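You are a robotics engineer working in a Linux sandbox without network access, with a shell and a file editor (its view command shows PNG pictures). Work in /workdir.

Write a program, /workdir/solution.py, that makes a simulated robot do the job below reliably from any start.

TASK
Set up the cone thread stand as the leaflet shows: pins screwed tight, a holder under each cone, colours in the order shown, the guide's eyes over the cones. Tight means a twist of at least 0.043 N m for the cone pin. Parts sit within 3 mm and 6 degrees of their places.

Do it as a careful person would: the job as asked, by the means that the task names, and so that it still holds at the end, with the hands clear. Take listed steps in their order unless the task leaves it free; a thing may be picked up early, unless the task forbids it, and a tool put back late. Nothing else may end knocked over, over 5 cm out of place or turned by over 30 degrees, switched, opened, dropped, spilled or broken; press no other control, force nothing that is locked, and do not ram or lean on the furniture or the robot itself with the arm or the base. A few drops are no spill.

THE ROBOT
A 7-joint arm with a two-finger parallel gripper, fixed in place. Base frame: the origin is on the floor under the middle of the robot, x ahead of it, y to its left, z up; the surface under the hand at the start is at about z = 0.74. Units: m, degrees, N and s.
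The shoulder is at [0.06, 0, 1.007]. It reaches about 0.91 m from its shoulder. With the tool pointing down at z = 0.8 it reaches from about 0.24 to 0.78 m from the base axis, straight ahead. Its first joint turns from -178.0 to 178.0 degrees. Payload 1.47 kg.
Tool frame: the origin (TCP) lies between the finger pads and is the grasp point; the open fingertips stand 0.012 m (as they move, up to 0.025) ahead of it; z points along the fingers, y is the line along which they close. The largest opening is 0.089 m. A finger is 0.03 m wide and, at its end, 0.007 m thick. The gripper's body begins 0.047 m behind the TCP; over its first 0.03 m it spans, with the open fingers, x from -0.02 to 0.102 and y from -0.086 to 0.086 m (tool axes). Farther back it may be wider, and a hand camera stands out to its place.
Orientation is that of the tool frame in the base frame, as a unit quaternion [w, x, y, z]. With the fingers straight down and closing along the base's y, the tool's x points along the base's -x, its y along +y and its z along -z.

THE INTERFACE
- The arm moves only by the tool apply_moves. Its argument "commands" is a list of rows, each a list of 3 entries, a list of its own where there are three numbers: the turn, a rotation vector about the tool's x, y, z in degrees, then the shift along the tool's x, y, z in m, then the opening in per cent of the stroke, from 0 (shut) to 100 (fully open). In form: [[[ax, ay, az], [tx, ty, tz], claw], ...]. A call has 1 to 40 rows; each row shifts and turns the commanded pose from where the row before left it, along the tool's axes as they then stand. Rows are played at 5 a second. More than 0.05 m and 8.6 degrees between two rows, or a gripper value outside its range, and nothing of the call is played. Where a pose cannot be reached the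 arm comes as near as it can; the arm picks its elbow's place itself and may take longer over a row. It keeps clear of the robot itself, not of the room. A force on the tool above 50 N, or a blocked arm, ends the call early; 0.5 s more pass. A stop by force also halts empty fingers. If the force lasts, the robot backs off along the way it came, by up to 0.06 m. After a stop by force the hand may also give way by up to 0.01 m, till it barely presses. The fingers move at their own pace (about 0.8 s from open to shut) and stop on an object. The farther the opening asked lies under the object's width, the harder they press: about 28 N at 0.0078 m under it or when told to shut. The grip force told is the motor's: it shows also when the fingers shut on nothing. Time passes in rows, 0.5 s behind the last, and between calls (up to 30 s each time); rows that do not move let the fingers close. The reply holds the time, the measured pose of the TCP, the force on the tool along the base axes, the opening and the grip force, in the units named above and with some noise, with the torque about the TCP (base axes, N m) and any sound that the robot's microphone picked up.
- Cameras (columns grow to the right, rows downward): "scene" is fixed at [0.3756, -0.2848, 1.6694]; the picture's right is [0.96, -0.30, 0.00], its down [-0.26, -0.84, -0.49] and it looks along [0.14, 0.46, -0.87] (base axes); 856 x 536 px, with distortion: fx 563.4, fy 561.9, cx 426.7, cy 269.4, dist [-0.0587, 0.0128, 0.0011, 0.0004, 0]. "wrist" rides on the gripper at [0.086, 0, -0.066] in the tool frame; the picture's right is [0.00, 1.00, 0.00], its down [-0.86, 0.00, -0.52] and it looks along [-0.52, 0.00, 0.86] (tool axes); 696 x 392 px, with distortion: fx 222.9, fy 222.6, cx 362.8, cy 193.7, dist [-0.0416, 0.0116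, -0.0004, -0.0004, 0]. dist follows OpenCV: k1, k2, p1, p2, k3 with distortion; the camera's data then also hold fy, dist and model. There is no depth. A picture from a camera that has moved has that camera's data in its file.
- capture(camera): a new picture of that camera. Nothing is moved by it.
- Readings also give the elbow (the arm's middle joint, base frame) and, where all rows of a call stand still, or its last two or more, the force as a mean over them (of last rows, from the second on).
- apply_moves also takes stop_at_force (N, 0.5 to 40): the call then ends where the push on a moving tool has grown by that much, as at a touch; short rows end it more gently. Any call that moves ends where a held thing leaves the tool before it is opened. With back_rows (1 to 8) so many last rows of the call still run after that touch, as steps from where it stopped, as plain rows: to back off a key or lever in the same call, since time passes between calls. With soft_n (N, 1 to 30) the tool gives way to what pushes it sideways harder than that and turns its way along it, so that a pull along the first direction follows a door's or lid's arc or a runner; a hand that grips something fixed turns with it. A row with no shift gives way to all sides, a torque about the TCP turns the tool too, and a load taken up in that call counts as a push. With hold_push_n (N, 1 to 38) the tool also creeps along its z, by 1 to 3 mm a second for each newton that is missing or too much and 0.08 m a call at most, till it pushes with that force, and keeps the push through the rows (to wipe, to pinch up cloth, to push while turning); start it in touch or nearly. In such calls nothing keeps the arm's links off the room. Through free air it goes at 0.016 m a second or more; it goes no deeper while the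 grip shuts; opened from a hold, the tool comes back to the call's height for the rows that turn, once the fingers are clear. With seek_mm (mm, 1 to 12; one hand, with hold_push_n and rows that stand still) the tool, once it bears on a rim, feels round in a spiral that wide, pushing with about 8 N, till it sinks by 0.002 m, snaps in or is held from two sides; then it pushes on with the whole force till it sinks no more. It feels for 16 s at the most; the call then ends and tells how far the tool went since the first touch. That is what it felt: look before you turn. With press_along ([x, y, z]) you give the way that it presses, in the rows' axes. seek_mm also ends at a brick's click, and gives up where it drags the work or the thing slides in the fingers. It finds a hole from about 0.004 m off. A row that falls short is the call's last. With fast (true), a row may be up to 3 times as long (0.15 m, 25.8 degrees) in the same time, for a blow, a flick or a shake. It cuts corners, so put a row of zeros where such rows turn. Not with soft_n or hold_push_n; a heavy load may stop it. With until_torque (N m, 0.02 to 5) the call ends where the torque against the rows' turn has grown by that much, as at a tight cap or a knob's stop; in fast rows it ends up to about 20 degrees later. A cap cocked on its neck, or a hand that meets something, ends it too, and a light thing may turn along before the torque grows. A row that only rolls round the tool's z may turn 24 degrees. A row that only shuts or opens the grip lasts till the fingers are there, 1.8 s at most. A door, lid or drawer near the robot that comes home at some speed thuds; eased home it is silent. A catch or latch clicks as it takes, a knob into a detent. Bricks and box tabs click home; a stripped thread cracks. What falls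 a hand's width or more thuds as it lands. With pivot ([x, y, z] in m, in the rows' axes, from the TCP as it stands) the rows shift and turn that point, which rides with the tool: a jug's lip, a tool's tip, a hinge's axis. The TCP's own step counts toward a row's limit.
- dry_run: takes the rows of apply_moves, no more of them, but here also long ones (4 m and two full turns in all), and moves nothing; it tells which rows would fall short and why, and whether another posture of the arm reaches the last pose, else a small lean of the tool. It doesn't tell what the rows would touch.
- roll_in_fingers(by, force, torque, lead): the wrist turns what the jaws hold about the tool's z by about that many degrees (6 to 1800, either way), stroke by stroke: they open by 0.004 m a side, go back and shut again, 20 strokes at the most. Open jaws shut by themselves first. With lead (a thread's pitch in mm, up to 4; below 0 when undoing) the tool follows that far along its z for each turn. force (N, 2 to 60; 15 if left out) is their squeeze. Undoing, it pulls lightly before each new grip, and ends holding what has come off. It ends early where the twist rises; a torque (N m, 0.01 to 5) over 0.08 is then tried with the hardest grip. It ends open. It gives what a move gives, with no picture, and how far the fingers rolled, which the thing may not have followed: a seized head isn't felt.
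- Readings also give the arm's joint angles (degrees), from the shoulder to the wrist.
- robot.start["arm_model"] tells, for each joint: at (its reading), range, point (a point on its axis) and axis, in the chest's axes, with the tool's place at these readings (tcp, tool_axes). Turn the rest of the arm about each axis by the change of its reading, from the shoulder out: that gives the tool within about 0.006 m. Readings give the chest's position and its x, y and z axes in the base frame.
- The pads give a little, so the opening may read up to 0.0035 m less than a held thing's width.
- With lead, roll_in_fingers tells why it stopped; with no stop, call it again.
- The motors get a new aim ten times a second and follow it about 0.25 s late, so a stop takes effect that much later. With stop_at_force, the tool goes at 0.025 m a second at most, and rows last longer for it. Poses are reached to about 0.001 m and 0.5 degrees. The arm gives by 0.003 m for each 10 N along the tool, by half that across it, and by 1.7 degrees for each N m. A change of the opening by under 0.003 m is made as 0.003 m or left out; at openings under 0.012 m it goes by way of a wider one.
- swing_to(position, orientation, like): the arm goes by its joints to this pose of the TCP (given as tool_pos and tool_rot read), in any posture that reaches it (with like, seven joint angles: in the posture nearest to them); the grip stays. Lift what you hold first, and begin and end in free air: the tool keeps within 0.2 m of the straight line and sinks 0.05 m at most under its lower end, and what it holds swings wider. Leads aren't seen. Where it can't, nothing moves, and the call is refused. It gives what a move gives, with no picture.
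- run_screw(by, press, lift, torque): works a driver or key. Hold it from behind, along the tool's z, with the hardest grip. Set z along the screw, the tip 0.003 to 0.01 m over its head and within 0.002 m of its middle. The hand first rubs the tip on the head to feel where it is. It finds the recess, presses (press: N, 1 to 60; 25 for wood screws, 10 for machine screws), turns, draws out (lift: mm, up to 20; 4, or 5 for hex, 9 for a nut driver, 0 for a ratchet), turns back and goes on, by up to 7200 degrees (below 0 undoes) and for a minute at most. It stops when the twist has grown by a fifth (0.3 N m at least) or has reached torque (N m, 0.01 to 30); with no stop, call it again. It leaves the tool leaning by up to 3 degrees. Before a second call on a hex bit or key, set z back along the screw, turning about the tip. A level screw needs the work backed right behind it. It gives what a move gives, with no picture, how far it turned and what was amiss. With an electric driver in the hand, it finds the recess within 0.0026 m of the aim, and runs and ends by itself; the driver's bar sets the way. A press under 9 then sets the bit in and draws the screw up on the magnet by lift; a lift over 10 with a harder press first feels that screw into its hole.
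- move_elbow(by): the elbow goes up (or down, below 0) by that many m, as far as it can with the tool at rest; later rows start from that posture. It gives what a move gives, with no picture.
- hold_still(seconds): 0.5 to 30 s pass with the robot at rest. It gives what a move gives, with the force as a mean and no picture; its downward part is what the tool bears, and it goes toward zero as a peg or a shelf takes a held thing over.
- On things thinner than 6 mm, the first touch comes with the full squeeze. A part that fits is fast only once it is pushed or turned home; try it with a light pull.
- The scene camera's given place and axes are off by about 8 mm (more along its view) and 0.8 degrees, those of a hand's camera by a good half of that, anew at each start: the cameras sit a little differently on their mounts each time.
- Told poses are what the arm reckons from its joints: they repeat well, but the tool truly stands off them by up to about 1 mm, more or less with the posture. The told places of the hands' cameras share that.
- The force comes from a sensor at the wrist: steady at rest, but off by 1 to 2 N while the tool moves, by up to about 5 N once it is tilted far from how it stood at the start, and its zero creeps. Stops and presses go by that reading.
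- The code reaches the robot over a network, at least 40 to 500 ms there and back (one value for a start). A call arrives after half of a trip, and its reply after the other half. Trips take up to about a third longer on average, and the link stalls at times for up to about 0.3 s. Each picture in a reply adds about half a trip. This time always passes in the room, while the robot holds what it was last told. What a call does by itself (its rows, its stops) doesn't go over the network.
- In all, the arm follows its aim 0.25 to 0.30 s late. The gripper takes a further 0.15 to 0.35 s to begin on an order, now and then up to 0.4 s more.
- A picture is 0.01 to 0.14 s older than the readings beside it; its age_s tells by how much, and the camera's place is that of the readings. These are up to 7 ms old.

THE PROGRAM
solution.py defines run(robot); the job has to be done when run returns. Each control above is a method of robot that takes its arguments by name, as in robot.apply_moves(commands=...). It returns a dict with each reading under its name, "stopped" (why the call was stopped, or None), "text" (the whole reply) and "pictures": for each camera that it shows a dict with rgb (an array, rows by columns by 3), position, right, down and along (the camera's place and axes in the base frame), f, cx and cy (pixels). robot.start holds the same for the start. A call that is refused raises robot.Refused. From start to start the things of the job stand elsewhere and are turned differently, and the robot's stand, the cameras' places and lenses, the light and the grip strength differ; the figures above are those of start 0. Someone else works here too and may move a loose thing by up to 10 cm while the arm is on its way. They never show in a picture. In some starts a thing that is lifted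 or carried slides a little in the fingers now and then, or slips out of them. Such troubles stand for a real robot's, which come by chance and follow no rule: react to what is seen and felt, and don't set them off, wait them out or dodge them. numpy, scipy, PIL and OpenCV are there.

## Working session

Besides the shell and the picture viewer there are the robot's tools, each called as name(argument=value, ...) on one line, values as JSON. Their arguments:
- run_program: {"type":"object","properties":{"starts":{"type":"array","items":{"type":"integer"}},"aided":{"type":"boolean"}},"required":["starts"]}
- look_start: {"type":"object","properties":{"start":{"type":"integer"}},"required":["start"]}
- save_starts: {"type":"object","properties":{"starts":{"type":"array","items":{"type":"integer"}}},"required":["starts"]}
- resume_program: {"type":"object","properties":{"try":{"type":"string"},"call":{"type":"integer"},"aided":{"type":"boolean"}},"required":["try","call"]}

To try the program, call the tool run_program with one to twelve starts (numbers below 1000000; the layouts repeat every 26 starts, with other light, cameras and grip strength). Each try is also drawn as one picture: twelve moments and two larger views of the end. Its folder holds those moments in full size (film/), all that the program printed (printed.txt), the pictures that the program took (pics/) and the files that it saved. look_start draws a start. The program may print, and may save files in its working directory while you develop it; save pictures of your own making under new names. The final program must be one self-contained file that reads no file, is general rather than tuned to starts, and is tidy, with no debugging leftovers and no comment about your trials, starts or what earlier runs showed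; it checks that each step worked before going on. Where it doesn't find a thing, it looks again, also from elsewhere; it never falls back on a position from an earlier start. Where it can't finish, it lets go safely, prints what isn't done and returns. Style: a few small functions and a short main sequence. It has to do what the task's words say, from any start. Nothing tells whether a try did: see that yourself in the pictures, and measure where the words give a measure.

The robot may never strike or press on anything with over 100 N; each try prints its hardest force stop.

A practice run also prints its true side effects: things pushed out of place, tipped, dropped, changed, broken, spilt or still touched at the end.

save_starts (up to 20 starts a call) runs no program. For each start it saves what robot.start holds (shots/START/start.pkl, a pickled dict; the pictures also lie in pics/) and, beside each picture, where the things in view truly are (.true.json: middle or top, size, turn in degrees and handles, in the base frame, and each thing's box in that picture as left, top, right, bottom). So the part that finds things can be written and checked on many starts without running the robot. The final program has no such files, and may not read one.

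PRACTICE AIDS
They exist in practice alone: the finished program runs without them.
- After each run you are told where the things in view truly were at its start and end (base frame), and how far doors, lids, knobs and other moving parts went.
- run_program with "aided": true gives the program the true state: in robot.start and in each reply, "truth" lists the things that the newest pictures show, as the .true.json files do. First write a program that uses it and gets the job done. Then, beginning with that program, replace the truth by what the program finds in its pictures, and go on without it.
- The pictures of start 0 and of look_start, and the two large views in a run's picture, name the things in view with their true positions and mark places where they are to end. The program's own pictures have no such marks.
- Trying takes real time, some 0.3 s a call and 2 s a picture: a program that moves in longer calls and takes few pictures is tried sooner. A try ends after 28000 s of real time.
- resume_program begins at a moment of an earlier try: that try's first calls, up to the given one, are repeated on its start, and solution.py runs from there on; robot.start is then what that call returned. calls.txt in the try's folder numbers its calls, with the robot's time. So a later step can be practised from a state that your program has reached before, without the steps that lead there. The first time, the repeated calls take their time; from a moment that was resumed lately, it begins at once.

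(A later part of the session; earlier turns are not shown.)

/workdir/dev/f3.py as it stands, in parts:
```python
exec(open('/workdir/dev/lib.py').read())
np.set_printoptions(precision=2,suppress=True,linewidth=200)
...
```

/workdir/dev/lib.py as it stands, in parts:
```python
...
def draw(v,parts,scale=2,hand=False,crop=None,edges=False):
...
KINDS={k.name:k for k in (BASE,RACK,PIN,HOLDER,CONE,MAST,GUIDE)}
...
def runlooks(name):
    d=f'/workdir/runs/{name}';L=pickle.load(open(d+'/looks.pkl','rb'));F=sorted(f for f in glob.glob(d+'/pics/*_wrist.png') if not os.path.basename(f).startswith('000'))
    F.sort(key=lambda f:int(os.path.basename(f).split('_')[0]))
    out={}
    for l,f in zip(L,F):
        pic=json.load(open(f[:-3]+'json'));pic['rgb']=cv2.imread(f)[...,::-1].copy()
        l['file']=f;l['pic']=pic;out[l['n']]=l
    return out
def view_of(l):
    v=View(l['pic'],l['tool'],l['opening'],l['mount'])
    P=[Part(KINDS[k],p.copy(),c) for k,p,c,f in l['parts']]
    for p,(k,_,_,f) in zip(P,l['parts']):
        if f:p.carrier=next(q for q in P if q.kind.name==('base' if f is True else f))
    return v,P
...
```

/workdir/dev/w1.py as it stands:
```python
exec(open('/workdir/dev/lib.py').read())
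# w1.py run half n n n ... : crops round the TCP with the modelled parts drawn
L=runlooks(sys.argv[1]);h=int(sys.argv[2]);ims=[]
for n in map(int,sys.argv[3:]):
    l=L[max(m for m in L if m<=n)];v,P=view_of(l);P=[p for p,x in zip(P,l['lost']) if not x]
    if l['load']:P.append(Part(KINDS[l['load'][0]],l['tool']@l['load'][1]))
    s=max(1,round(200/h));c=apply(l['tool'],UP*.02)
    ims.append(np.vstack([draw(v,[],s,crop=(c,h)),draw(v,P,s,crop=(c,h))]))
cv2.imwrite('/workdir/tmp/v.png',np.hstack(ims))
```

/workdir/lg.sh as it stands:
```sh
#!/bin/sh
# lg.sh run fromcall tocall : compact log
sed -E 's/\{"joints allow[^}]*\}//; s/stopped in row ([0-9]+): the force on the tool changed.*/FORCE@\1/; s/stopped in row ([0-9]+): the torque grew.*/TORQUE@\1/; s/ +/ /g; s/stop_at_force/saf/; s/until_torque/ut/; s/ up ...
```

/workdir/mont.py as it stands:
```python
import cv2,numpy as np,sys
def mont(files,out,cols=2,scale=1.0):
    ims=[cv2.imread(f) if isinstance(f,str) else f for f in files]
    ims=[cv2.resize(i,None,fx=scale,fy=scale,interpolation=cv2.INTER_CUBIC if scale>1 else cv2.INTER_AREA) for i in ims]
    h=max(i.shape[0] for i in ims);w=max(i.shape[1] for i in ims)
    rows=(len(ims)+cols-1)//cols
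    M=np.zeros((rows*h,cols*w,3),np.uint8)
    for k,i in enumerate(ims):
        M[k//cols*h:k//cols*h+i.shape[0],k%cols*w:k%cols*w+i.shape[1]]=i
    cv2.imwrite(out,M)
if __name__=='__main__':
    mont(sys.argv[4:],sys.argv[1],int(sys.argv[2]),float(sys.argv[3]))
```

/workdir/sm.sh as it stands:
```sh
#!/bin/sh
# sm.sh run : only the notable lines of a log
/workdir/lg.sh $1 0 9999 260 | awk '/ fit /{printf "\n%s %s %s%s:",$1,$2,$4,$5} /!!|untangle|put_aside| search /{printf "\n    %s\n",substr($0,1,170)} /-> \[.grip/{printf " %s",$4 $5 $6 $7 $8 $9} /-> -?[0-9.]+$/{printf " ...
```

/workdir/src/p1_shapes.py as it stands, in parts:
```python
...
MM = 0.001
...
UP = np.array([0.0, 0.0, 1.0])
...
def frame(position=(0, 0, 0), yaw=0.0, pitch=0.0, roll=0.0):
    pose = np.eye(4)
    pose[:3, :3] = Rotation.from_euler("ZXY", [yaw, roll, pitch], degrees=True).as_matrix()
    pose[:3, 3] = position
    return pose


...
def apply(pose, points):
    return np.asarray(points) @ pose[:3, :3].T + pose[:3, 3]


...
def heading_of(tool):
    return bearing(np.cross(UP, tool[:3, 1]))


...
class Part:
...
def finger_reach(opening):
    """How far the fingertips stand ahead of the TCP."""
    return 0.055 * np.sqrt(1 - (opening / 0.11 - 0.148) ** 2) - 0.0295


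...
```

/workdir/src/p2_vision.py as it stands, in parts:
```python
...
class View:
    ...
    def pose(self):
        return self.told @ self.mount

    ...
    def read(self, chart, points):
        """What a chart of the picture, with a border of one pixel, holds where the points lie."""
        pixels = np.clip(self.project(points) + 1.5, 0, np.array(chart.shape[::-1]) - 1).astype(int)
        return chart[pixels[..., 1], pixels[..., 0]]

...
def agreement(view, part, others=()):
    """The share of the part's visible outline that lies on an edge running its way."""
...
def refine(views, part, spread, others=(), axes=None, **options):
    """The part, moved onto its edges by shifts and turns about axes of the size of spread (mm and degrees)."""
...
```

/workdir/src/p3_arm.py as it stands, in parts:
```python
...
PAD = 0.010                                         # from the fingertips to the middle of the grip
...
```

run_program(starts=[17,18,19,20,22,23,24,25,11,15,14,26])

```text
start 17: the program ran to its end; ended at 886 s after 436 calls; force stops 0; side effects: none; picture: runs/030_start17/film.png
truly, at the start (base frame, m): cone stand base middle [0.613, 0.207, 0.764], turned 39.0 degrees; cone holder middle [0.412, 0.107, 0.757], turned -162.0 degrees; thread cone middle [0.483, -0.032, 0.79], turned 37.0 degrees; cone holder middle [0.721, 0.03, 0.757], turned -57.0 degrees; thread cone middle [0.36, -0.078, 0.79], turned -156.0 degrees; cone holder middle [0.619, -0.12, 0.757], turned 48.0 degrees; thread cone middle [0.622, 0.003, 0.79], turned 25.0 degrees; square mast middle [0.6, 0.375, 0.834], turned -90.0 degrees; thread guide middle [0.71, 0.509, 0.753], turned 81.0 degrees; cone pin middle [0.46, 0.375, 0.784], turned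 -90.0 degrees; cone pin middle [0.505, 0.375, 0.784], turned -90.0 degrees; cone pin middle [0.55, 0.375, 0.784], turned -90.0 degrees
truly, at the end (base frame, m): cone stand base middle [0.614, 0.207, 0.764], turned 39.0 degrees; cone holder middle [0.564, 0.142, 0.775], turned -170.0 degrees; thread cone middle [0.565, 0.142, 0.812], turned 61.0 degrees; cone holder middle [0.688, 0.243, 0.775], turned -91.0 degrees; thread cone middle [0.628, 0.193, 0.812], turned -131.0 degrees; cone holder middle [0.626, 0.193, 0.775], turned -18.0 degrees; thread cone middle [0.689, 0.244, 0.812], turned 34.0 degrees; square mast middle [0.588, 0.239, 0.848], turned -51.0 degrees; thread guide middle [0.604, 0.219, 0.93], turned 39.0 degrees; cone pin middle [0.564, 0.142, 0.79], turned -95.0 degrees; cone stand leaflet middle [0.873, 0.179, 0.873], turned -88.0 degrees
truly, parts that move: pink mailer right inner wall turns from 90 (shut) to 0 (open) degrees: 0 at the start, 0 to 0 on the way, 0 at the end
cpu 89 troubles []

start 18: the program ran to its end; ended at 969 s after 454 calls; force stops 0; side effects: none; picture: runs/030_start18/film.png
truly, at the start (base frame, m): cone stand base middle [0.573, 0.301, 0.764], turned -47.0 degrees; cone holder middle [0.38, 0.28, 0.757], turned 17.0 degrees; thread cone middle [0.618, 0.041, 0.79], turned 130.0 degrees; cone holder middle [0.385, 0.089, 0.757], turned 3.0 degrees; thread cone middle [0.369, 0.452, 0.79], turned 106.0 degrees; cone holder middle [0.726, -0.012, 0.757], turned 172.0 degrees; thread cone middle [0.492, 0.048, 0.79], turned -86.0 degrees; square mast middle [0.6, 0.525, 0.834], turned -90.0 degrees; thread guide middle [0.516, 0.676, 0.753], turned -152.0 degrees; cone pin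 middle [0.46, 0.525, 0.784], turned -90.0 degrees; cone pin middle [0.505, 0.525, 0.784], turned -90.0 degrees; cone pin middle [0.55, 0.525, 0.784], turned -90.0 degrees
truly, at the end (base frame, m): cone stand base middle [0.573, 0.301, 0.764], turned -47.0 degrees; cone holder middle [0.505, 0.346, 0.775], turned 3.0 degrees; thread cone middle [0.505, 0.347, 0.812], turned 168.0 degrees; cone holder middle [0.56, 0.288, 0.775], turned -21.0 degrees; thread cone middle [0.56, 0.289, 0.812], turned 29.0 degrees; cone holder middle [0.615, 0.23, 0.775], turned 154.0 degrees; thread cone middle [0.615, 0.23, 0.812], turned -103.0 degrees; square mast middle [0.603, 0.329, 0.848], turned -136.0 degrees; thread guide middle [0.584, 0.311, 0.931], turned -46.0 degrees; cone pin middle [0.505, 0.346, 0.79], turned -61.0 degrees; cone pin middle [0.56, 0.288, 0.79], turned -123.0 degrees; cone stand leaflet middle [0.827, 0.293, 0.873], turned -89.0 degrees
truly, parts that move: pink mailer right inner wall turns from 90 (shut) to 0 (open) degrees: 0 at the start, 0 to 0 on the way, 0 at the end
Trying again, as the cream cone slipped out.
cpu 91 troubles [(367, 'the cream cone slipped out'), (367, 'search cone')]

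start 19: the program ran to its end; ended at 932 s after 478 calls; force stops 0; side effects: none; picture: runs/030_start19/film.png
truly, at the start (base frame, m): cone stand base middle [0.634, 0.176, 0.764], turned -103.0 degrees; cone holder middle [0.527, -0.108, 0.757], turned 146.0 degrees; thread cone middle [0.478, 0.129, 0.79], turned 41.0 degrees; cone holder middle [0.398, 0.129, 0.757], turned 92.0 degrees; thread cone middle [0.765, 0.059, 0.79], turned -93.0 degrees; cone holder middle [0.488, 0.007, 0.757], turned 113.0 degrees; thread cone middle [0.651, -0.021, 0.79], turned -146.0 degrees; square mast middle [0.65, 0.375, 0.834], turned -90.0 degrees; thread guide middle [0.539, 0.507, 0.753], turned 167.0 degrees; cone pin middle [0.51, 0.375, 0.784], turned -90.0 degrees; cone pin middle [0.555, 0.375, 0.784], turned -90.0 degrees; cone pin middle [0.6, 0.375, 0.784], turned -90.0 degrees; plain roller middle [0.56, -0.21, 0.758], turned -90.0 degrees; leader roller middle [0.568, -0.266, 0.758], turned -90.0 degrees; leader roller middle [0.568, -0.322, 0.758], turned -90.0 degrees; turned leg middle [0.415, -0.45, 0.791], turned -90.0 degrees
truly, at the end (base frame, m): cone stand base middle [0.634, 0.176, 0.764], turned -103.0 degrees; cone holder middle [0.633, 0.258, 0.775], turned 137.0 degrees; thread cone middle [0.635, 0.259, 0.812], turned 58.0 degrees; cone holder middle [0.598, 0.103, 0.775], turned 159.0 degrees; thread cone middle [0.615, 0.181, 0.812], turned -32.0 degrees; cone holder middle [0.615, 0.18, 0.775], turned 87.0 degrees; thread cone middle [0.599, 0.104, 0.812], turned -98.0 degrees; square mast middle [0.674, 0.167, 0.848], turned -103.0 degrees; thread guide middle [0.648, 0.173, 0.931], turned -103.0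 degrees; cone pin middle [0.633, 0.258, 0.79], turned -72.0 degrees; cone stand leaflet middle [0.918, 0.278, 0.873], turned -91.0 degrees
truly, parts that move: pink mailer right inner wall turns from 90 (shut) to 0 (open) degrees: 0 at the start, 0 to 0 on the way, 0 at the end
cpu 86 troubles []

start 20: the program ran to its end; ended at 1031 s after 490 calls; force stops 0; side effects: none; picture: runs/030_start20/film.png
truly, at the start (base frame, m): cone stand base middle [0.302, 0.441, 0.764], turned -51.0 degrees; cone holder middle [0.219, 0.306, 0.757], turned 80.0 degrees; thread cone middle [0.297, 0.2, 0.79], turned -94.0 degrees; cone holder middle [0.39, 0.262, 0.757], turned 130.0 degrees; thread cone middle [0.16, 0.405, 0.79], turned -38.0 degrees; cone holder middle [0.389, 0.535, 0.757], turned -136.0 degrees; thread cone middle [0.354, 0.614, 0.79], turned 67.0 degrees; square mast middle [0.23, 0.619, 0.834], turned -45.0 degrees; thread guide middle [0.061, 0.675, 0.753], turned 124.0 degrees; cone pin middle [0.131, 0.52, 0.784], turned -45.0 degrees; cone pin middle [0.163, 0.552, 0.784], turned -45.0 degrees; cone pin middle [0.194, 0.583, 0.784], turned -45.0 degrees; plain roller middle [0.58, 0.141, 0.758], turned -45.0 degrees; leader roller middle [0.625, 0.107, 0.758], turned -45.0 degrees; leader roller middle [0.665, 0.068, 0.758], turned -45.0 degrees; plain roller middle [0.699, 0.022, 0.758], turned -45.0 degrees
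truly, at the end (base frame, m): cone stand base middle [0.302, 0.441, 0.764], turned -51.0 degrees; cone holder middle [0.287, 0.43, 0.775], turned 67.0 degrees; thread cone middle [0.237, 0.492, 0.812], turned -99.0 degrees; cone holder middle [0.237, 0.492, 0.775], turned 146.0 degrees; thread cone middle [0.286, 0.431, 0.812], turned -30.0 degrees; cone holder middle [0.336, 0.367, 0.775], turned -100.0 degrees; thread cone middle [0.338, 0.367, 0.812], turned 121.0 degrees; square mast middle [0.334, 0.467, 0.848], turned -51.0 degrees; thread guide middle [0.313, 0.45, 0.931], turned -51.0 degrees; cone pin middle [0.337, 0.367, 0.79], turned -32.0 degrees; cone stand leaflet middle [0.527, 0.681, 0.873], turned -49.0 degrees
truly, parts that move: pink mailer right inner wall turns from 90 (shut) to 0 (open) degrees: 0 at the start, 0 to 0 on the way, 0 at the end
cpu 91 troubles []

start 22: the program ran to its end; ended at 1075 s after 521 calls; force stops 0; side effects: none; picture: runs/030_start22/film.png
truly, at the start (base frame, m): cone stand base middle [0.541, 0.19, 0.764], turned -90.0 degrees; cone holder middle [0.394, 0.099, 0.757], turned 33.0 degrees; thread cone middle [0.656, -0.03, 0.79], turned 73.0 degrees; cone holder middle [0.54, -0.09, 0.757], turned 148.0 degrees; thread cone middle [0.688, 0.244, 0.79], turned 97.0 degrees; cone holder middle [0.684, -0.118, 0.757], turned -35.0 degrees; thread cone middle [0.371, 0.239, 0.79], turned -54.0 degrees; square mast middle [0.6, 0.375, 0.834], turned -90.0 degrees; thread guide middle [0.56, 0.481, 0.753], turned -21.0 degrees; cone pin middle [0.46, 0.375, 0.784], turned -90.0 degrees; cone pin middle [0.505, 0.375, 0.784], turned -90.0 degrees; cone pin middle [0.55, 0.375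, 0.784], turned -90.0 degrees; binding pack middle [0.42, 0.685, 0.748], turned -6.0 degrees
truly, at the end (base frame, m): cone stand base middle [0.541, 0.19, 0.764], turned -90.0 degrees; cone holder middle [0.522, 0.191, 0.775], turned 97.0 degrees; thread cone middle [0.522, 0.27, 0.812], turned 75.0 degrees; cone holder middle [0.522, 0.27, 0.775], turned -166.0 degrees; thread cone middle [0.522, 0.192, 0.812], turned 141.0 degrees; cone holder middle [0.522, 0.11, 0.775], turned -36.0 degrees; thread cone middle [0.522, 0.11, 0.812], turned -40.0 degrees; square mast middle [0.582, 0.19, 0.848], turned -90.0 degrees; thread guide middle [0.555, 0.191, 0.93], turned -90.0 degrees; cone stand leaflet middle [0.86, 0.096, 0.873], turned -94.0 degrees
truly, parts that move: pink mailer right inner wall turns from 90 (shut) to 0 (open) degrees: 0 at the start, 0 to 0 on the way, 0 at the end
Trying again, as the guide isn't where it was.
cpu 95 troubles [(455, "the guide isn't where it was"), (455, 'search guide')]

start 23: the program ran to its end; ended at 955 s after 462 calls; force stops 0; side effects: none; picture: runs/030_start23/film.png
truly, at the start (base frame, m): cone stand base middle [0.547, 0.227, 0.764], turned -88.0 degrees; cone holder middle [0.605, 0.047, 0.757], turned 139.0 degrees; thread cone middle [0.678, 0.257, 0.79], turned -16.0 degrees; cone holder middle [0.486, -0.081, 0.757], turned 17.0 degrees; thread cone middle [0.401, 0.129, 0.79], turned 62.0 degrees; cone holder middle [0.754, -0.065, 0.757], turned -123.0 degrees; thread cone middle [0.351, 0.301, 0.79], turned 164.0 degrees; square mast middle [0.6, 0.425, 0.834], turned -90.0 degrees; thread guide middle [0.425, 0.538, 0.753], turned -92.0 degrees; cone pin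 middle [0.46, 0.425, 0.784], turned -90.0 degrees; cone pin middle [0.505, 0.425, 0.784], turned -90.0 degrees; cone pin middle [0.55, 0.425, 0.784], turned -90.0 degrees; cone stand leaflet middle [0.857, 0.215, 0.873], turned -94.0 degrees
truly, at the end (base frame, m): cone stand base middle [0.547, 0.227, 0.764], turned -88.0 degrees; cone holder middle [0.532, 0.147, 0.775], turned -129.0 degrees; thread cone middle [0.525, 0.306, 0.812], turned -44.0 degrees; cone holder middle [0.529, 0.227, 0.775], turned 42.0 degrees; thread cone middle [0.529, 0.229, 0.812], turned 108.0 degrees; cone holder middle [0.526, 0.307, 0.775], turned -56.0 degrees; thread cone middle [0.532, 0.147, 0.812], turned -179.0 degrees; square mast middle [0.588, 0.229, 0.848], turned -88.0 degrees; thread guide middle [0.562, 0.228, 0.931], turned -88.0 degrees; cone stand leaflet middle [0.858, 0.216, 0.873], turned -94.0 degrees
truly, parts that move: pink mailer right inner wall turns from 90 (shut) to 0 (open) degrees: 0 at the start, 0 to 0 on the way, 0 at the end
Trying again, as the holder slipped out.
cpu 95 troubles [(332, 'the holder slipped out'), (332, 'search holder')]

start 24: the program ran to its end; ended at 1004 s after 455 calls; force stops 0; side effects: none; picture: runs/030_start24/film.png
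truly, at the start (base frame, m): cone stand base middle [0.42, 0.314, 0.764], turned 46.0 degrees; cone holder middle [0.666, 0.182, 0.757], turned 135.0 degrees; thread cone middle [0.524, 0.126, 0.79], turned 142.0 degrees; cone holder middle [0.482, 0.221, 0.757], turned 123.0 degrees; thread cone middle [0.588, 0.271, 0.79], turned -150.0 degrees; cone holder middle [0.792, 0.171, 0.757], turned -63.0 degrees; thread cone middle [0.579, 0.432, 0.79], turned -171.0 degrees; square mast middle [0.442, 0.477, 0.834], turned -45.0 degrees; thread guide middle [0.269, 0.477, 0.753], turned -53.0 degrees; cone pin middle [0.343, 0.378, 0.784], turned -45.0 degrees; cone pin middle [0.375, 0.41, 0.784], turned -45.0 degrees; cone pin middle [0.407, 0.442, 0.784], turned -45.0 degrees; plain roller middle [0.792, 0.0, 0.758], turned -45.0 degrees
truly, at the end (base frame, m): cone stand base middle [0.42, 0.314, 0.764], turned 46.0 degrees; cone holder middle [0.378, 0.244, 0.775], turned 168.0 degrees; thread cone middle [0.379, 0.244, 0.812], turned 159.0 degrees; cone holder middle [0.434, 0.301, 0.775], turned 138.0 degrees; thread cone middle [0.435, 0.302, 0.812], turned -150.0 degrees; cone holder middle [0.489, 0.359, 0.775], turned 1.0 degrees; thread cone middle [0.489, 0.36, 0.812], turned -171.0 degrees; square mast middle [0.391, 0.343, 0.848], turned -44.0 degrees; thread guide middle [0.409, 0.324, 0.931], turned 46.0 degrees
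truly, parts that move: pink mailer right inner wall turns from 90 (shut) to 0 (open) degrees: 0 at the start, 0 to 0 on the way, 0 at the end; pink mailer right wall top turns from 90 (shut) to 0 (open) degrees: 0 at the start, 0 to 0 on the way, 0 at the end
cpu 81 troubles []

start 25: the program ran to its end; ended at 1264 s after 626 calls; force stops 0; side effects: none; picture: runs/030_start25/film.png
truly, at the start (base frame, m): cone stand base middle [0.568, 0.218, 0.764], turned -79.0 degrees; cone holder middle [0.368, -0.059, 0.757], turned 89.0 degrees; thread cone middle [0.394, 0.177, 0.79], turned -145.0 degrees; cone holder middle [0.537, -0.094, 0.757], turned 5.0 degrees; thread cone middle [0.704, -0.017, 0.79], turned -130.0 degrees; cone holder middle [0.702, 0.075, 0.757], turned -57.0 degrees; thread cone middle [0.385, 0.037, 0.79], turned 160.0 degrees; square mast middle [0.6, 0.425, 0.834], turned -90.0 degrees; thread guide middle [0.476, 0.581, 0.753], turned 120.0 degrees; cone pin middle [0.46, 0.425, 0.784], turned -90.0 degrees; cone pin middle [0.505, 0.425, 0.784], turned -90.0 degrees; cone pin middle [0.55, 0.425, 0.784], turned -90.0 degrees; plain roller middle [0.51, -0.16, 0.758], turned -90.0 degrees; leader roller middle [0.518, -0.216, 0.758], turned -90.0 degrees; leader roller middle [0.518, -0.272, 0.758], turned -90.0 degrees; plain roller middle [0.51, -0.328, 0.758], turned -90.0 degrees
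truly, at the end (base frame, m): cone stand base middle [0.568, 0.219, 0.764], turned -79.0 degrees; cone holder middle [0.565, 0.136, 0.775], turned 105.0 degrees; thread cone middle [0.536, 0.293, 0.812], turned -163.0 degrees; cone holder middle [0.534, 0.293, 0.775], turned 60.0 degrees; thread cone middle [0.55, 0.215, 0.812], turned -58.0 degrees; cone holder middle [0.549, 0.215, 0.775], turned 27.0 degrees; thread cone middle [0.565, 0.136, 0.812], turned -128.0 degrees; square mast middle [0.608, 0.227, 0.848], turned -79.0 degrees; thread guide middle [0.582, 0.221, 0.931], turned -79.0 degrees; cone pin middle [0.549, 0.215, 0.79], turned -110.0 degrees; cone pin middle [0.565, 0.136, 0.79], turned -92.0 degrees; cone stand leaflet middle [0.871, 0.19, 0.873], turned -89.0 degrees
truly, parts that move: pink mailer right inner wall turns from 90 (shut) to 0 (open) degrees: 0 at the start, 0 to 0 on the way, 0 at the end
Trying again, as the guide or its neighbour has been moved.
Trying again, as the base isn't where it was.
Trying again, as the base wasn't found.
cpu 108 troubles [(449, 'the guide or its neighbour has been moved'), (461, "the base isn't where it was"), (461, 'search base'), (559, "the base wasn't found"), (569, 'search base'), (582, 'search guide')]

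start 11: the program ran to its end; ended at 2386 s after 723 calls; force stops 0; side effects: none; picture: runs/030_start11/film.png
truly, at the start (base frame, m): cone stand base middle [0.345, 0.371, 0.764], turned -49.0 degrees; cone holder middle [0.659, 0.232, 0.757], turned -23.0 degrees; thread cone middle [0.612, 0.371, 0.79], turned -67.0 degrees; cone holder middle [0.531, 0.096, 0.757], turned 84.0 degrees; thread cone middle [0.402, 0.156, 0.79], turned 53.0 degrees; cone holder middle [0.583, 0.274, 0.757], turned 22.0 degrees; thread cone middle [0.45, 0.529, 0.79], turned -132.0 degrees; square mast middle [0.301, 0.548, 0.834], turned -45.0 degrees; thread guide middle [0.17, 0.612, 0.753], turned -168.0 degrees; cone pin middle [0.202, 0.449, 0.784], turned -45.0 degrees; cone pin middle [0.233, 0.481, 0.784], turned -45.0 degrees; cone pin middle [0.265, 0.513, 0.784], turned -45.0 degrees; cone stand leaflet middle [0.64, 0.594, 0.873], turned -46.0 degrees
truly, at the end (base frame, m): cone stand base middle [0.345, 0.372, 0.764], turned -49.0 degrees; cone holder middle [0.383, 0.299, 0.775], turned 64.0 degrees; thread cone middle [0.279, 0.42, 0.812], turned -56.0 degrees; cone holder middle [0.278, 0.419, 0.775], turned 142.0 degrees; thread cone middle [0.331, 0.361, 0.812], turned 125.0 degrees; cone holder middle [0.331, 0.359, 0.775], turned 72.0 degrees; thread cone middle [0.384, 0.3, 0.812], turned -90.0 degrees; square mast middle [0.376, 0.399, 0.848], turned -49.0 degrees; thread guide middle [0.356, 0.381, 0.931], turned -49.0 degrees; cone stand leaflet middle [0.64, 0.594, 0.873], turned -46.0 degrees
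truly, parts that move: pink mailer right inner wall turns from 90 (shut) to 0 (open) degrees: 0 at the start, 0 to 0 on the way, 0 at the end
Trying again, as the guide didn't go in.
Trying again, as the guide didn't go in.
cpu 108 troubles [(555, "the guide didn't go in"), (673, "the guide didn't go in"), (681, 'search guide')]

start 15: the program ran to its end; ended at 1061 s after 478 calls; force stops 0; side effects: none; picture: runs/030_start15/film.png
truly, at the start (base frame, m): cone stand base middle [0.369, 0.571, 0.764], turned -36.0 degrees; cone holder middle [0.43, 0.259, 0.757], turned 94.0 degrees; thread cone middle [0.559, 0.474, 0.79], turned 104.0 degrees; cone holder middle [0.548, 0.274, 0.757], turned 121.0 degrees; thread cone middle [0.467, 0.377, 0.79], turned -152.0 degrees; cone holder middle [0.65, 0.403, 0.757], turned 31.0 degrees; thread cone middle [0.374, 0.351, 0.79], turned -130.0 degrees; square mast middle [0.23, 0.689, 0.834], turned -45.0 degrees; thread guide middle [0.158, 0.784, 0.753], turned 151.0 degrees; cone pin middle [0.131, 0.59, 0.784], turned -45.0 degrees; cone pin middle [0.163, 0.622, 0.784], turned -45.0 degrees; cone pin middle [0.194, 0.654, 0.784], turned -45.0 degrees; plain roller middle [0.58, 0.212, 0.758], turned -45.0 degrees; leader roller middle [0.625, 0.178, 0.758], turned -45.0 degrees; turned leg middle [0.647, -0.06, 0.791], turned -45.0 degrees; leader roller middle [0.665, 0.138, 0.758], turned -45.0 degrees
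truly, at the end (base frame, m): cone stand base middle [0.369, 0.571, 0.764], turned -36.0 degrees; cone holder middle [0.357, 0.556, 0.775], turned -168.0 degrees; thread cone middle [0.294, 0.605, 0.812], turned 128.0 degrees; cone holder middle [0.293, 0.604, 0.775], turned 143.0 degrees; thread cone middle [0.358, 0.557, 0.812], turned -83.0 degrees; cone holder middle [0.422, 0.509, 0.775], turned 118.0 degrees; thread cone middle [0.421, 0.509, 0.812], turned 179.0 degrees; square mast middle [0.393, 0.605, 0.848], turned -36.0 degrees; thread guide middle [0.377, 0.583, 0.931], turned -36.0 degrees; cone stand leaflet middle [0.563, 0.723, 0.873], turned -41.0 degrees
truly, parts that move: pink mailer right inner wall turns from 90 (shut) to 0 (open) degrees: 0 at the start, 0 to 0 on the way, 0 at the end
cpu 99 troubles [(448, 'search guide')]

start 14: the program ran to its end; ended at 1104 s after 505 calls; force stops 0; side effects: none; picture: runs/030_start14/film.png
truly, at the start (base frame, m): cone stand base middle [0.579, 0.304, 0.764], turned 162.0 degrees; cone holder middle [0.396, -0.272, 0.757], turned 120.0 degrees; thread cone middle [0.564, -0.106, 0.79], turned -61.0 degrees; cone holder middle [0.638, -0.333, 0.757], turned 4.0 degrees; thread cone middle [0.431, -0.09, 0.79], turned 37.0 degrees; cone holder middle [0.64, -0.013, 0.757], turned -145.0 degrees; thread cone middle [0.476, 0.033, 0.79], turned -44.0 degrees; square mast middle [0.6, 0.175, 0.834], turned -90.0 degrees; thread guide middle [0.364, 0.079, 0.753], turned -91.0 degrees; cone pin middle [0.46, 0.175, 0.784], turned -90.0 degrees; cone pin middle [0.505, 0.175, 0.784], turned -90.0 degrees; cone pin middle [0.55, 0.175, 0.784], turned -90.0 degrees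; cone stand leaflet middle [0.818, -0.047, 0.873], turned -95.0 degrees
truly, at the end (base frame, m): cone stand base middle [0.579, 0.304, 0.764], turned 162.0 degrees; cone holder middle [0.585, 0.322, 0.775], turned -151.0 degrees; thread cone middle [0.661, 0.298, 0.812], turned -18.0 degrees; cone holder middle [0.661, 0.298, 0.775], turned 62.0 degrees; thread cone middle [0.586, 0.323, 0.812], turned 62.0 degrees; cone holder middle [0.509, 0.347, 0.775], turned -102.0 degrees; thread cone middle [0.51, 0.347, 0.812], turned -32.0 degrees; square mast middle [0.566, 0.265, 0.848], turned -18.0 degrees; thread guide middle [0.575, 0.29, 0.93], turned 162.0 degrees; cone pin middle [0.661, 0.298, 0.79], turned -78.0 degrees; address label middle [0.623, 0.48, 0.815], turned -90.0 degrees; label feeder middle [0.661, 0.48, 0.777], turned -90.0 degrees; binding pack middle [0.42, 0.485, 0.748], turned -6.0 degrees
truly, parts that move: pink mailer right inner wall turns from 90 (shut) to 0 (open) degrees: 0 at the start, 0 to 0 on the way, 0 at the end; pink mailer right wall top turns from 90 (shut) to 0 (open) degrees: 0 at the start, 0 to 0 on the way, 0 at the end; pink mailer right front ear turns from 90 (shut) to 0 (open) degrees: -0 at the start, -0 to -0 on the way, -0 at the end
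Trying again, as the fingers missed the pin.
cpu 115 troubles [(146, 'the fingers missed the pin'), (146, 'search pin')]

start 26: the program ran to its end; ended at 1699 s after 974 calls; force stops 0; side effects: none; picture: runs/030_start26/film.png
truly, at the start (base frame, m): cone stand base middle [0.616, 0.157, 0.764], turned -89.0 degrees; cone holder middle [0.438, 0.192, 0.757], turned -43.0 degrees; thread cone middle [0.462, 0.02, 0.79], turned -26.0 degrees; cone holder middle [0.697, -0.035, 0.757], turned 73.0 degrees; thread cone middle [0.598, -0.036, 0.79], turned -150.0 degrees; cone holder middle [0.762, 0.108, 0.757], turned -82.0 degrees; thread cone middle [0.492, -0.134, 0.79], turned -65.0 degrees; square mast middle [0.65, 0.375, 0.834], turned -90.0 degrees; thread guide middle [0.584, 0.547, 0.753], turned -81.0 degrees; cone pin middle [0.51, 0.375, 0.784], turned -90.0 degrees; cone pin middle [0.555, 0.375, 0.784], turned -90.0 degrees; cone pin middle [0.6, 0.375, 0.784], turned -90.0 degrees
truly, at the end (base frame, m): cone stand base middle [0.616, 0.157, 0.764], turned -89.0 degrees; cone holder middle [0.597, 0.157, 0.775], turned -43.0 degrees; thread cone middle [0.595, 0.236, 0.812], turned 4.0 degrees; cone holder middle [0.599, 0.077, 0.775], turned 60.0 degrees; thread cone middle [0.598, 0.158, 0.812], turned -88.0 degrees; cone holder middle [0.596, 0.236, 0.775], turned -52.0 degrees; thread cone middle [0.6, 0.078, 0.812], turned 15.0 degrees; square mast middle [0.657, 0.157, 0.848], turned -89.0 degrees; thread guide middle [0.561, 0.507, 0.753], turned 0.0 degrees; binding pack middle [0.47, 0.685, 0.748], turned -6.0 degrees; address label middle [0.673, 0.68, 0.815], turned -90.0 degrees; pink mailer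 right inner wall middle [0.515, 0.794, 0.741], turned to 0.0 degrees (shut 90.0, open 0.0)
truly, parts that move: pink mailer right inner wall turns from 90 (shut) to 0 (open) degrees: 0 at the start, 0 to 0 on the way, 0 at the end; pink mailer right wall top turns from 90 (shut) to 0 (open) degrees: 0 at the start, 0 to 0 on the way, 0 at the end
Trying again, as the pin slipped out.
Trying again, as the fingers didn't get round the pin.
Trying again, as the base isn't where it was.
Trying again, as the base wasn't found.
Trying again, as the base wasn't found.
Trying again, as the base wasn't found.
Trying again, as the base wasn't found.
Trying again, as the base wasn't found.
Stopped, as the guide couldn't be fitted. Not fitted: guide
cpu 180 troubles [(224, 'the pin slipped out'), (224, 'search pin'), (251, 'search pin'), (271, "the fingers didn't get round the pin"), (271, 'search pin'), (506, "the base isn't where it was"), (506, 'search base'), (598, "the base wasn't found"), (607, 'search base'), (694, "the base wasn't found"), (694, 'search base'), (787, "the base wasn't found"), (787, 'search base'), (880, "the base wasn't found"), (880, 'search base'), (973, "the base wasn't found"), (973, "the guide couldn't be fitted")]
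```

```bash
cd /workdir; ./lg.sh 030_start26 486 522 170 | grep -vE "review|  \. 1[0-9] "; echo; ./lg.sh 030_start25 445 462 170 | grep -vE "review \."; python3 dev/w1.py 030_start26 190 506; cp tmp/v.png tmp/v1.png; python3 dev/w1.py 030_start25 190 461; python3 -c "
import cv2,numpy as np
cv2.imwrite('/workdir/tmp/v.png',np.hstack([cv2.imread('/workdir/tmp/v1.png'),cv2.imread('/workdir/tmp/v.png')]))"
```

```text
 983.2 #486 check_load
 983.2 #486 -> load moved [-0.5 0.3 0. ] lean 0.1 y-0.3 [0.97, 0.95, 0.49, 0.95, 0.88, 0.51, 0.91, 0.93, 0.5, 0.9] [] est mid [656.5 159.8 895.9]
 983.2 #486 confirm base[616. 158.1 740. ] y-88.9
 983.2 #486 -> base[615.7 158.2 740. ] y-88.9 0.86
 983.2 #486 -> [656.7 159. 758. ] h-178.9 t180.0 cpu0.9
 983.2 #486 seat [653.7 158.6 931.4] h1.1 t15.1 place[656.7 159. 758. ]
 983.2 #486 lower [653.7 158.6 931.4] h1.1 t15.1 0.048
 983.2 #487 . 4 [653.7 159.3 979.3] h1.2 t14.9 F [ 0.4 -0.3 -0.6] M0.000 w12.1 g28 J13,17,4,98,-6,51,18 e3 
 985.2 #488 . 3 {'saf': 4} [653.6 157.7 976.9] h1.1 t15.4 F [ 0.3 -0.5 -0.7] M0.000 w12.1 g28 J13,17,3,98,-7,50,19 e3 
 986.5 #489 . 20 {'saf': 4} [653.4 158.6 931.4] h1.2 t15.1 F [ 0.4 -0.9 0.6] M-0.010 w12.1 g28 J13,19,3,102,-7,44,20 e5 FORCE@18
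 990.6 #489 -> -0.0
 990.6 #489 let_go
 990.6 #490 . 1 [653. 158.9 931.3] h1.2 t15.1 F [ 0.4 -0.3 0.1] M0.000 w39.9 g0 J13,19,3,102,-7,44,20 e5 
 992.1 #491 . 4 [653.2 159.2 986.3] h1.2 t15.1 F [ 0.3 -0.5 0. ] M-0.010 w39.9 g0 J13,17,4,97,-6,52,18 e5 
 993.5 #491 sits mast[656.7 159. 758. ] y1.1 LOST
 993.5 #492 -> True 0.86 mast[655.9 159.1 755.4] y0.7 up1 LOST
 993.5 #492 fit guide (0, 41)
 993.5 #492 next_leg guide[610.2 552.3 740. ] y-80.9 place[656.7 159. 918. ]
 993.5 #492 -> ['grip(turn90 t30 L7 o54 s0 c3.5)', 'place[656.7 159. 918. ]'] cpu0.2
 993.5 #492 take guide[610.2 552.3 740. ] y-80.9 grip(turn90 t30 L7 o54 s0 c3.5)
 993.5 #492 reach_round guide[610.2 552.3 740. ] y-80.9 grip(turn90 t30 L7 o54 s0 c3.5)
 993.5 #494 . 18 [602.6 551.2 831.7] h9.0 t29.6 F [ 0.3 -0.4 0.1] M0.010 w54.1 g0 J50,57,-1,62,-27,41,58 e2 
 998.5 #495 -> [] cpu0.5
 998.5 #495 confirm guide[610.2 552.3 740. ] y-80.9
 998.5 #495 -> guide[609. 551.5 740. ] y-81.6 0.53
 998.5 #496 . 3 [601.7 550.2 826.4] h8.4 t30.0 F [ 0.1 -0.5 0.1] M0.020 w54.1 g0 J50,56,-2,64,-28,40,60 e4 
1000.5 #497 . 4 {'saf': 8} [601. 550.8 776.2] h8.3 t30.1 F [ 0.2 -0.4 0.1] M0.020 w54.1 g0 J51,62,-3,63,-29,36,62 e7 
1003.6 #498 confirm guide[609. 551.5 740. ] y-81.6 2
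1003.6 #498 -> guide[609.2 551.5 740. ] y-81.3 0.59
1003.6 #499 . 1 [601. 550.7 776.2] h8.5 t30.0 F [ 0.4 -0.4 0.1] M0.020 w26.0 g28 J51,62,-3,63,-29,36,62 e8 
1005.5 #500 . 5 [601.2 550.9 806. ] h8.4 t30.0 F [ 0.2 -0.5 -0.3] M0.010 w26.0 g28 J51,58,-3,63,-28,38,61 e5 
1007.2 #500 set_down place[656.7 159. 918. ]
1007.2 #500 aim place[656.7 159. 918. ]
1007.2 #502 . 29 [650. 159.2 993.9] h1.4 t30.3 F [ 0.2 -0.2 -0.3] M-0.010 w26.0 g28 J29,8,-13,114,-12,29,24 e9 
1016.3 #503 check_load
1016.3 #503 -> load moved [-4.9 0.3 -3.9] lean 8.4 y-0.4 [0.47, 0.55, 0.6, 0.68, 0.58, 0.44, 0.48, 0.52, 0.5, 0.42] [] est mid [655.4 159.7 966.7]
1016.3 #503 confirm base[615.7 158.2 740. ] y-88.9
1016.3 #503 -> base[615.6 158.6 740. ] y-88.9 0.64
1016.3 #505 . 6 [647.3 159. 994.5] h1.1 t38.3 F [ 0.4 -0.4 -0.1] M0.010 w26.0 g28 J30,6,-15,121,-25,18,36 e8 
1019.8 #506 check_load
1019.8 #506 -> load moved [-0.2 -0.2 0. ] lean 0.4 y-0.2 [0.65, 0.44, 0.44, 0.43, 0.43, 0.35, 0.43, 0.43, 0.39, 0.6] [] est mid [656.2 159.4 968.4]
1019.8 #506 confirm base[615.6 158.6 740. ] y-88.9
1019.8 #506 !! TROUBLE the base isn't where it was 0.0
1019.8 #506 search base[615.6 158.6 740. ] y-88.9 LOST
1019.8 #507 . 4 [ 646.2 159. 1069.6] h1.1 t38.3 F [ 0.3 -0.3 -0.3] M0.000 w26.0 g28 J30,1,-14,114,-20,29,30 e2 
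1022.1 #507 scan base[615.6 158.6 740. ] y-88.9 LOST [615.6 158.6 764. ]
1022.1 #509 . 25 [ 616.6 158.1 1011.1] h-118.9 t-0.1 F [ 0.3 -0.4 -0.3] M-0.020 w26.0 g28 J32,21,-21,84,8,76,130 e26 
1028.4 #512 . 16 [ 615.7 158.4 1010.7] h-29.2 t0.1 F [ 0.4 -0.3 -0.1] M-0.020 w26.0 g27 J23,20,-9,84,3,76,43 e10 
1032.8 #515 . 16 [ 615.2 158.3 1011. ] h60.9 t-0.1 F [ 0.5 -0.3 -0.2] M-0.020 w26.0 g29 J13,20,3,84,-1,76,-44 e3 
1037.2 #518 . 16 [ 615.4 158.6 1010.7] h150.9 t-0.1 F [ 0.4 -0.5 -0.3] M-0.010 w26.0 g28 J6,20,12,84,-4,76,-132 e14 
1041.5 #519 -> [] cpu0.1
1041.5 #519 -> base[615.6 158.6 740. ] y-88.9 LOST score 0.00 mid [615.6 158.6 764. ] [] cpu1.6
1041.5 #519 scan base[615.6 158.6 740. ] y-88.9 LOST [596.9 310. 740. ]
1041.5 #521 . 11 [ 596.6 310.3 1011.2] h164.8 t0.2 F [ 0.2 -0.4 -0.1] M-0.010 w26.0 g28 J18,32,18,68,-9,82,-130 e24 

 969.4 #445 -> True 0.91 mast[608.6 227. 756.8] y11.0 up1 LOST
 969.4 #445 fit guide (0, 41)
 969.4 #445 next_leg guide[453.1 567.1 740. ] y118.6 place[609.1 226.9 918. ]
 969.4 #445 -> ['grip(turn0 t0 L7 o54 s0 c2.6)', 'place[609.1 226.9 918. ]'] cpu0.4
 969.4 #445 take guide[453.1 567.1 740. ] y118.6 grip(turn0 t0 L7 o54 s0 c2.6)
 969.4 #445 reach_round guide[453.1 567.1 740. ] y118.6 grip(turn0 t0 L7 o54 s0 c2.6)
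 969.4 #447 . 21 [454.1 566.6 826.8] h118.3 t-0.1 F [-0.6 -0.1 0.2] M-0.010 w54.0 g0 J42,57,25,58,-22,69,-54 e41 
 975.5 #448 . move_ 0 {'by': 0.1} [454.2 566.7 826.8] h118.4 t-0.2 F [-0.5 -0.1 0.3] M-0.010 w54.0 g0 J43,56,24,58,-21,69,-54 e38 {'out of reach, approached as far as the
 976.7 #449 -> ['guide[555.9 557.8 740. ] y129.5 by 103'] cpu0.4
 976.7 #449 confirm guide[555.9 557.8 740. ] y129.5
 976.7 #449 -> guide[555.9 557.7 740. ] y129.5 0.65
 976.7 #449 !! TROUBLE the guide or its neighbour has been moved 0.65
 976.7 #449 next_leg guide[555.9 557.7 740. ] y129.5 place[609.1 226.9 918. ]
 976.7 #449 -> ['grip(turn0 t30 L7 o54 s-10 c8.8)', 'place[609.1 226.9 918. ]'] cpu0.4
 976.7 #449 take guide[555.9 557.7 740. ] y129.5 grip(turn0 t30 L7 o54 s-10 c8.8)
 976.7 #449 reach_round guide[555.9 557.7 740. ] y129.5 grip(turn0 t30 L7 o54 s-10 c8.8)
 976.7 #451 . 10 [559.9 551.8 830.7] h119.4 t30.3 F [-1.2 -0.2 0.5] M-0.070 w54.0 g0 J27,71,36,40,-4,68,-79 e33 
 980.5 #452 -> [] cpu0.5
 980.5 #452 confirm guide[555.2 558. 740. ] y129.6
 980.5 #452 -> guide[555.2 558. 740. ] y129.6 0.62
 980.5 #453 . 3 [559.6 550.9 826.8] h119.7 t29.7 F [-1.1 0. 0.6] M-0.080 w54.0 g0 J27,70,36,42,-4,66,-80 e37 
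 982.5 #454 . 4 {'saf': 8} [558.3 551.5 776.5] h120.0 t30.1 F [-0.9 -0.2 0.6] M-0.070 w54.0 g0 J27,75,35,43,-4,62,-82 e38 
 985.6 #455 confirm guide[555.2 558. 740. ] y129.6 2
 985.6 #455 -> guide[555.3 558. 740. ] y130.0 0.6
 985.6 #456 . 1 [558.3 551.6 776.8] h120.0 t30.1 F [-0.7 0. 1. ] M-0.070 w26.4 g23 J27,75,35,43,-4,62,-82 e38 
 987.3 #457 . 5 [558.2 551.2 806.1] h120.0 t30.1 F [-1. -0.3 0.1] M-0.090 w26.4 g23 J26,72,36,43,-4,64,-81 e38 
 989.0 #457 set_down place[609.1 226.9 918. ]
 989.0 #457 aim place[609.1 226.9 918. ]
 989.0 #459 . 36 [606.5 233.5 993.5] h-78.8 t30.0 F [-0.2 -0.3 -0.5] M0.010 w26.4 g23 J60,39,-41,70,-4,86,104 e65 
1001.0 #460 . move_ 0 {'by': 0.1} [606.6 233.6 993.3] h-78.7 t30.1 F [-0.2 -0.3 -0.7] M0.000 w26.4 g23 J57,38,-37,70,-8,86,105 e56 {'out of reach, approached as far as th
1002.1 #461 check_load
1002.1 #461 -> load moved [ 0.3 -0.8 -0. ] lean 0.0 y-0.1 [0.49, 0.53, 0.53, 0.56, 0.54, 0.54, 0.56, 0.57, 0.53, 0.27] [] est mid [608.3 225.9 969.5]
1002.1 #461 confirm base[568.9 218.9 740. ] y-78.6
1002.1 #461 !! TROUBLE the base isn't where it was 0.34
1002.1 #461 search base[568.9 218.9 740. ] y-78.6 LOST
1002.1 #462 . 4 [ 606.2 233.6 1066.5] h-78.8 t30.1 F [-0.2 -0.5 -0.5] M0.020 w26.4 g23 J54,40,-37,55,-7,98,101 e42 
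1004.5 #462 scan base[568.9 218.9 740. ] y-78.6 LOST [568.9 218.9 764. ]
```

View /workdir/tmp/v.png

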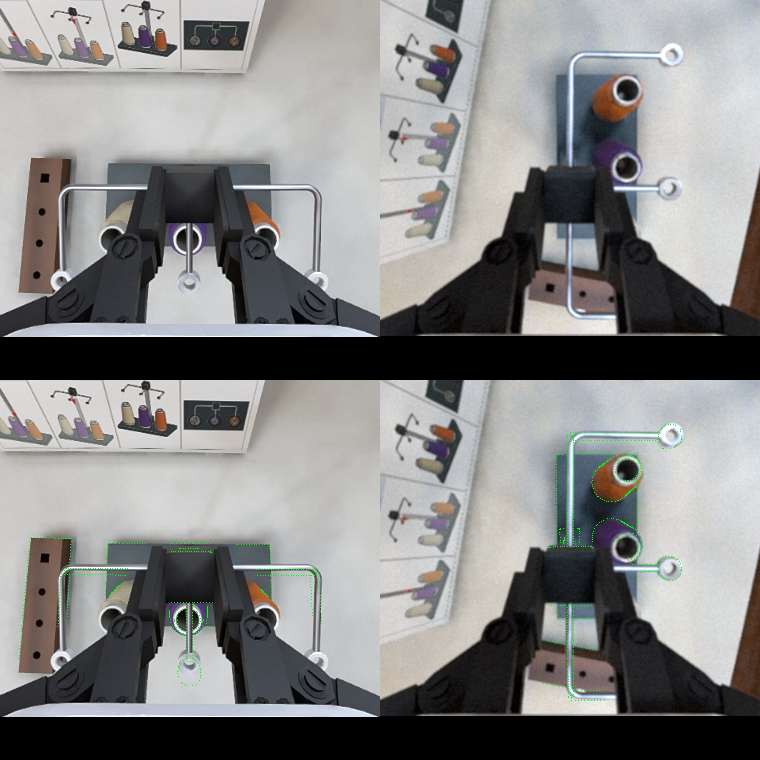

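```bash
cd /workdir && export OMP_NUM_THREADS=1; ./sm.sh 030_start11 | tail -9 | cut -c1-400; ./lg.sh 030_start11 425 720 200 | grep -E "check_load|load moved|-> base|seat|sits|-> (True|False)|put_aside|grip\(" | cut -c1-200; cat > dev/g1.py <<'E'
exec(open('/workdir/dev/lib.py').read())
ims=[]
for a in sys.argv[1:]:
    r,n=a.split(':');l=runlooks(r)[int(n)];v,P=view_of(l);others=[p for p,x in zip(P,l['lost']) if not x]
    held=Part(KINDS[l['load'][0]],l['tool']@l['load'][1])
    pads = frame(apply(v.tool, UP * (finger_reach(v.opening) - PAD)), heading_of(v.tool))
    fits = [refine([v], held, (1, 1, 0, 0, 0, 0), others, pads, reaches=(4, 3, 2, 2))]
    for drop, pitch in product((0, 6, 12), (0, -6, 6)):
        slid = replace(held, pose=pads @ frame(-UP * drop * MM, 0, pitch) @ inv(pads) @ held.pose)
        fits.append(refine([v], slid, (3, 1, 4, 0, 4, 0), others, pads))
    sc=[agreement(v,f,others) for f in fits];b=np.argmax(sc[1:])+1
    print(a,[(round(s,2),((f.position-held.position)@pads[:3,:3]*1e3).round(1).tolist(),round(np.degrees(np.arccos(min(1,f.pose[2,2]))),1)) for s,f in zip(sc,fits)][:5])
    c=apply(l['tool'],UP*.02);ims.append(np.vstack([draw(v,[f],2,crop=(c,170))[60:520] for f in (fits[0],fits[b])]))
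cv2.imwrite('/workdir/tmp/v.png',np.hstack(ims))
E
python3 dev/g1.py 030_start26:503 030_start11:441 | sed 's/np.float64//g'
```

```text
1064.1 #431 guide(0,: (turn180t0L7o54s0c2.2) L18.6 L18.5ppp L18.6 L18.4ppp L18.5ppp L18.4ppp L18.4ppp L18.3ppp L18.5ppp L18.2ppp L18.3ppp L18.2ppp L17.9ppp L17.9ppp L18.0ppp L17.9ppp L18.1ppp L17.8ppp L17.8ppp
    1656.9 #555 !! TROUBLE the guide didn't go in 0.53
 L17.9ppp L17.9ppp L17.9ppp L17.7ppp L17.7ppp L17.8ppp L17.7ppp L17.5ppp L17.6ppp L17.6ppp L17.6ppp L17.6ppp L17.3ppp L17.5ppp L17.5ppp L17.5ppp L17.5ppp L17.5ppp L17.5ppp
    2274.6 #673 !! TROUBLE the guide didn't go in 0.36

    2274.6 #673 put_aside
 L-2.7
    2295.7 #681 search guide[506.4 167.3 740. ] y-150.0 LOST
 (turn90t0L7o54s0c1.9) L20.1 L20.1 L20.1 L20.1 L0.1 True0.61
1064.1 #430 sits mast[375.5 399.6 758. ] y41.4 LOST
1064.1 #431 -> True 0.87 mast[375.5 399.5 757.6] y41.5 LOST
1064.1 #431 -> ['grip(turn180 t0 L7 o54 s0 c2.2)', 'place[375.5 399.6 918. ]'] cpu0.5
1064.1 #431 take guide[174.1 586.5 740. ] y-168.0 grip(turn180 t0 L7 o54 s0 c2.2)
1064.1 #431 reach_round guide[174.1 586.5 740. ] y-168.0 grip(turn180 t0 L7 o54 s0 c2.2)
1092.8 #443 check_load
1092.8 #443 -> load moved [ 1.2 0.6 -4.3] lean 1.3 y1.3 [0.2, 0.68, 0.68, 0.66, 0.67, 0.68, 0.67, 0.68, 0.25, 0.26] [] est mid [376.1 400.8 964.2]
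1092.8 #443 -> base[343. 374.7 740. ] y-48.6 0.54
1096.6 #446 check_load
1096.6 #446 -> load moved [-0.1 -0.1 0. ] lean 0.2 y1.2 [0.64, 0.63, 0.62, 0.62, 0.62, 0.25, 0.63, 0.27, 0.3, 0.26] [] est mid [374.4 402. 969.5]
1096.6 #446 -> base[342.7 375. 740. ] y-48.5 0.53
1096.6 #446 seat [372.3 401.6 954.3] h131.5 t1.4 place[373.4 402.1 918. ]
1659.0 #558 check_load
1659.0 #558 -> load moved [0.2 0.1 0. ] lean 0.1 y1.4 [0.6, 0.6, 0.66, 0.62, 0.6, 0.24, 0.61, 0.33, 0.26, 0.24] [] est mid [374. 402.5 969.5]
1659.0 #558 -> base[342.9 375.1 740. ] y-48.5 0.36
1659.0 #558 seat [372.3 401.6 954.3] h131.5 t1.4 place[373.6 402.3 918. ]
2274.6 #673 put_aside
2283.4 #676 check_load
2283.4 #676 -> load moved [-1.6 1.1 0. ] lean 0.1 y-0.4 [0.54, 0.63, 0.61, 0.56, 0.62, 0.61, 0.56, 0.18, 0.12, 0.15] [] est mid [504.3 167.7 782.9]
2317.8 #693 -> ['grip(turn90 t0 L7 o54 s0 c1.9)', 'place[373.6 402.3 918. ]'] cpu0.6
2317.8 #693 take guide[510.3 169.8 741.5] y-149.7 grip(turn90 t0 L7 o54 s0 c1.9)
2317.8 #693 reach_round guide[510.3 169.8 741.5] y-149.7 grip(turn90 t0 L7 o54 s0 c1.9)
2350.1 #704 check_load
2350.1 #704 -> load moved [0.3 1.3 0. ] lean 0.2 y-0.8 [0.46, 0.55, 0.58, 0.44, 0.6, 0.5, 0.6, 0.27, 0.22, 0.28] [] est mid [374. 403.2 969.7]
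2350.1 #704 -> base[344.9 372.4 740. ] y-48.7 0.59
2350.1 #704 seat [375.4 398.1 950.5] h41.3 t0.1 place[375.7 399.5 918. ]
030_start26:503 [((0.47), [-0.0, 0.1, 0.0], (0.3)), ((0.55), [-0.8, 0.3, -1.2], (0.8)), ((0.6), [-1.1, 0.4, -1.7], (1.0)), ((0.68), [-4.9, 0.4, -3.9], (8.4)), ((0.58), [-1.0, 0.2, -1.4], (1.0))]Traceback (most recent call last):
  File "/workdir/dev/g1.py", line 4, in <module>
    r,n=a.split(':');l=runlooks(r)[int(n)];v,P=view_of(l);others=[p for p,x in zip(P,l['lost']) if not x]
                       ~~~~~~~~~~~^^^^^^^^
KeyError: 441
```

```bash
cd /workdir && export OMP_NUM_THREADS=1; python3 dev/g1.py 030_start26:503 030_start11:443 | sed 's/np.float64//g'
```

```text
030_start26:503 [((0.47), [-0.0, 0.1, 0.0], (0.3)), ((0.55), [-0.8, 0.3, -1.2], (0.8)), ((0.6), [-1.1, 0.4, -1.7], (1.0)), ((0.68), [-4.9, 0.4, -3.9], (8.4)), ((0.58), [-1.0, 0.2, -1.4], (1.0))]
030_start11:443 [((0.2), [-0.0, -1.3, 0.0], (0.2)), ((0.68), [-0.3, -1.3, -4.3], (1.3)), ((0.68), [-0.2, -1.3, -4.5], (1.0)), ((0.66), [-0.4, -1.3, -3.8], (4.4)), ((0.67), [-0.3, -1.3, -4.3], (1.4))]
```

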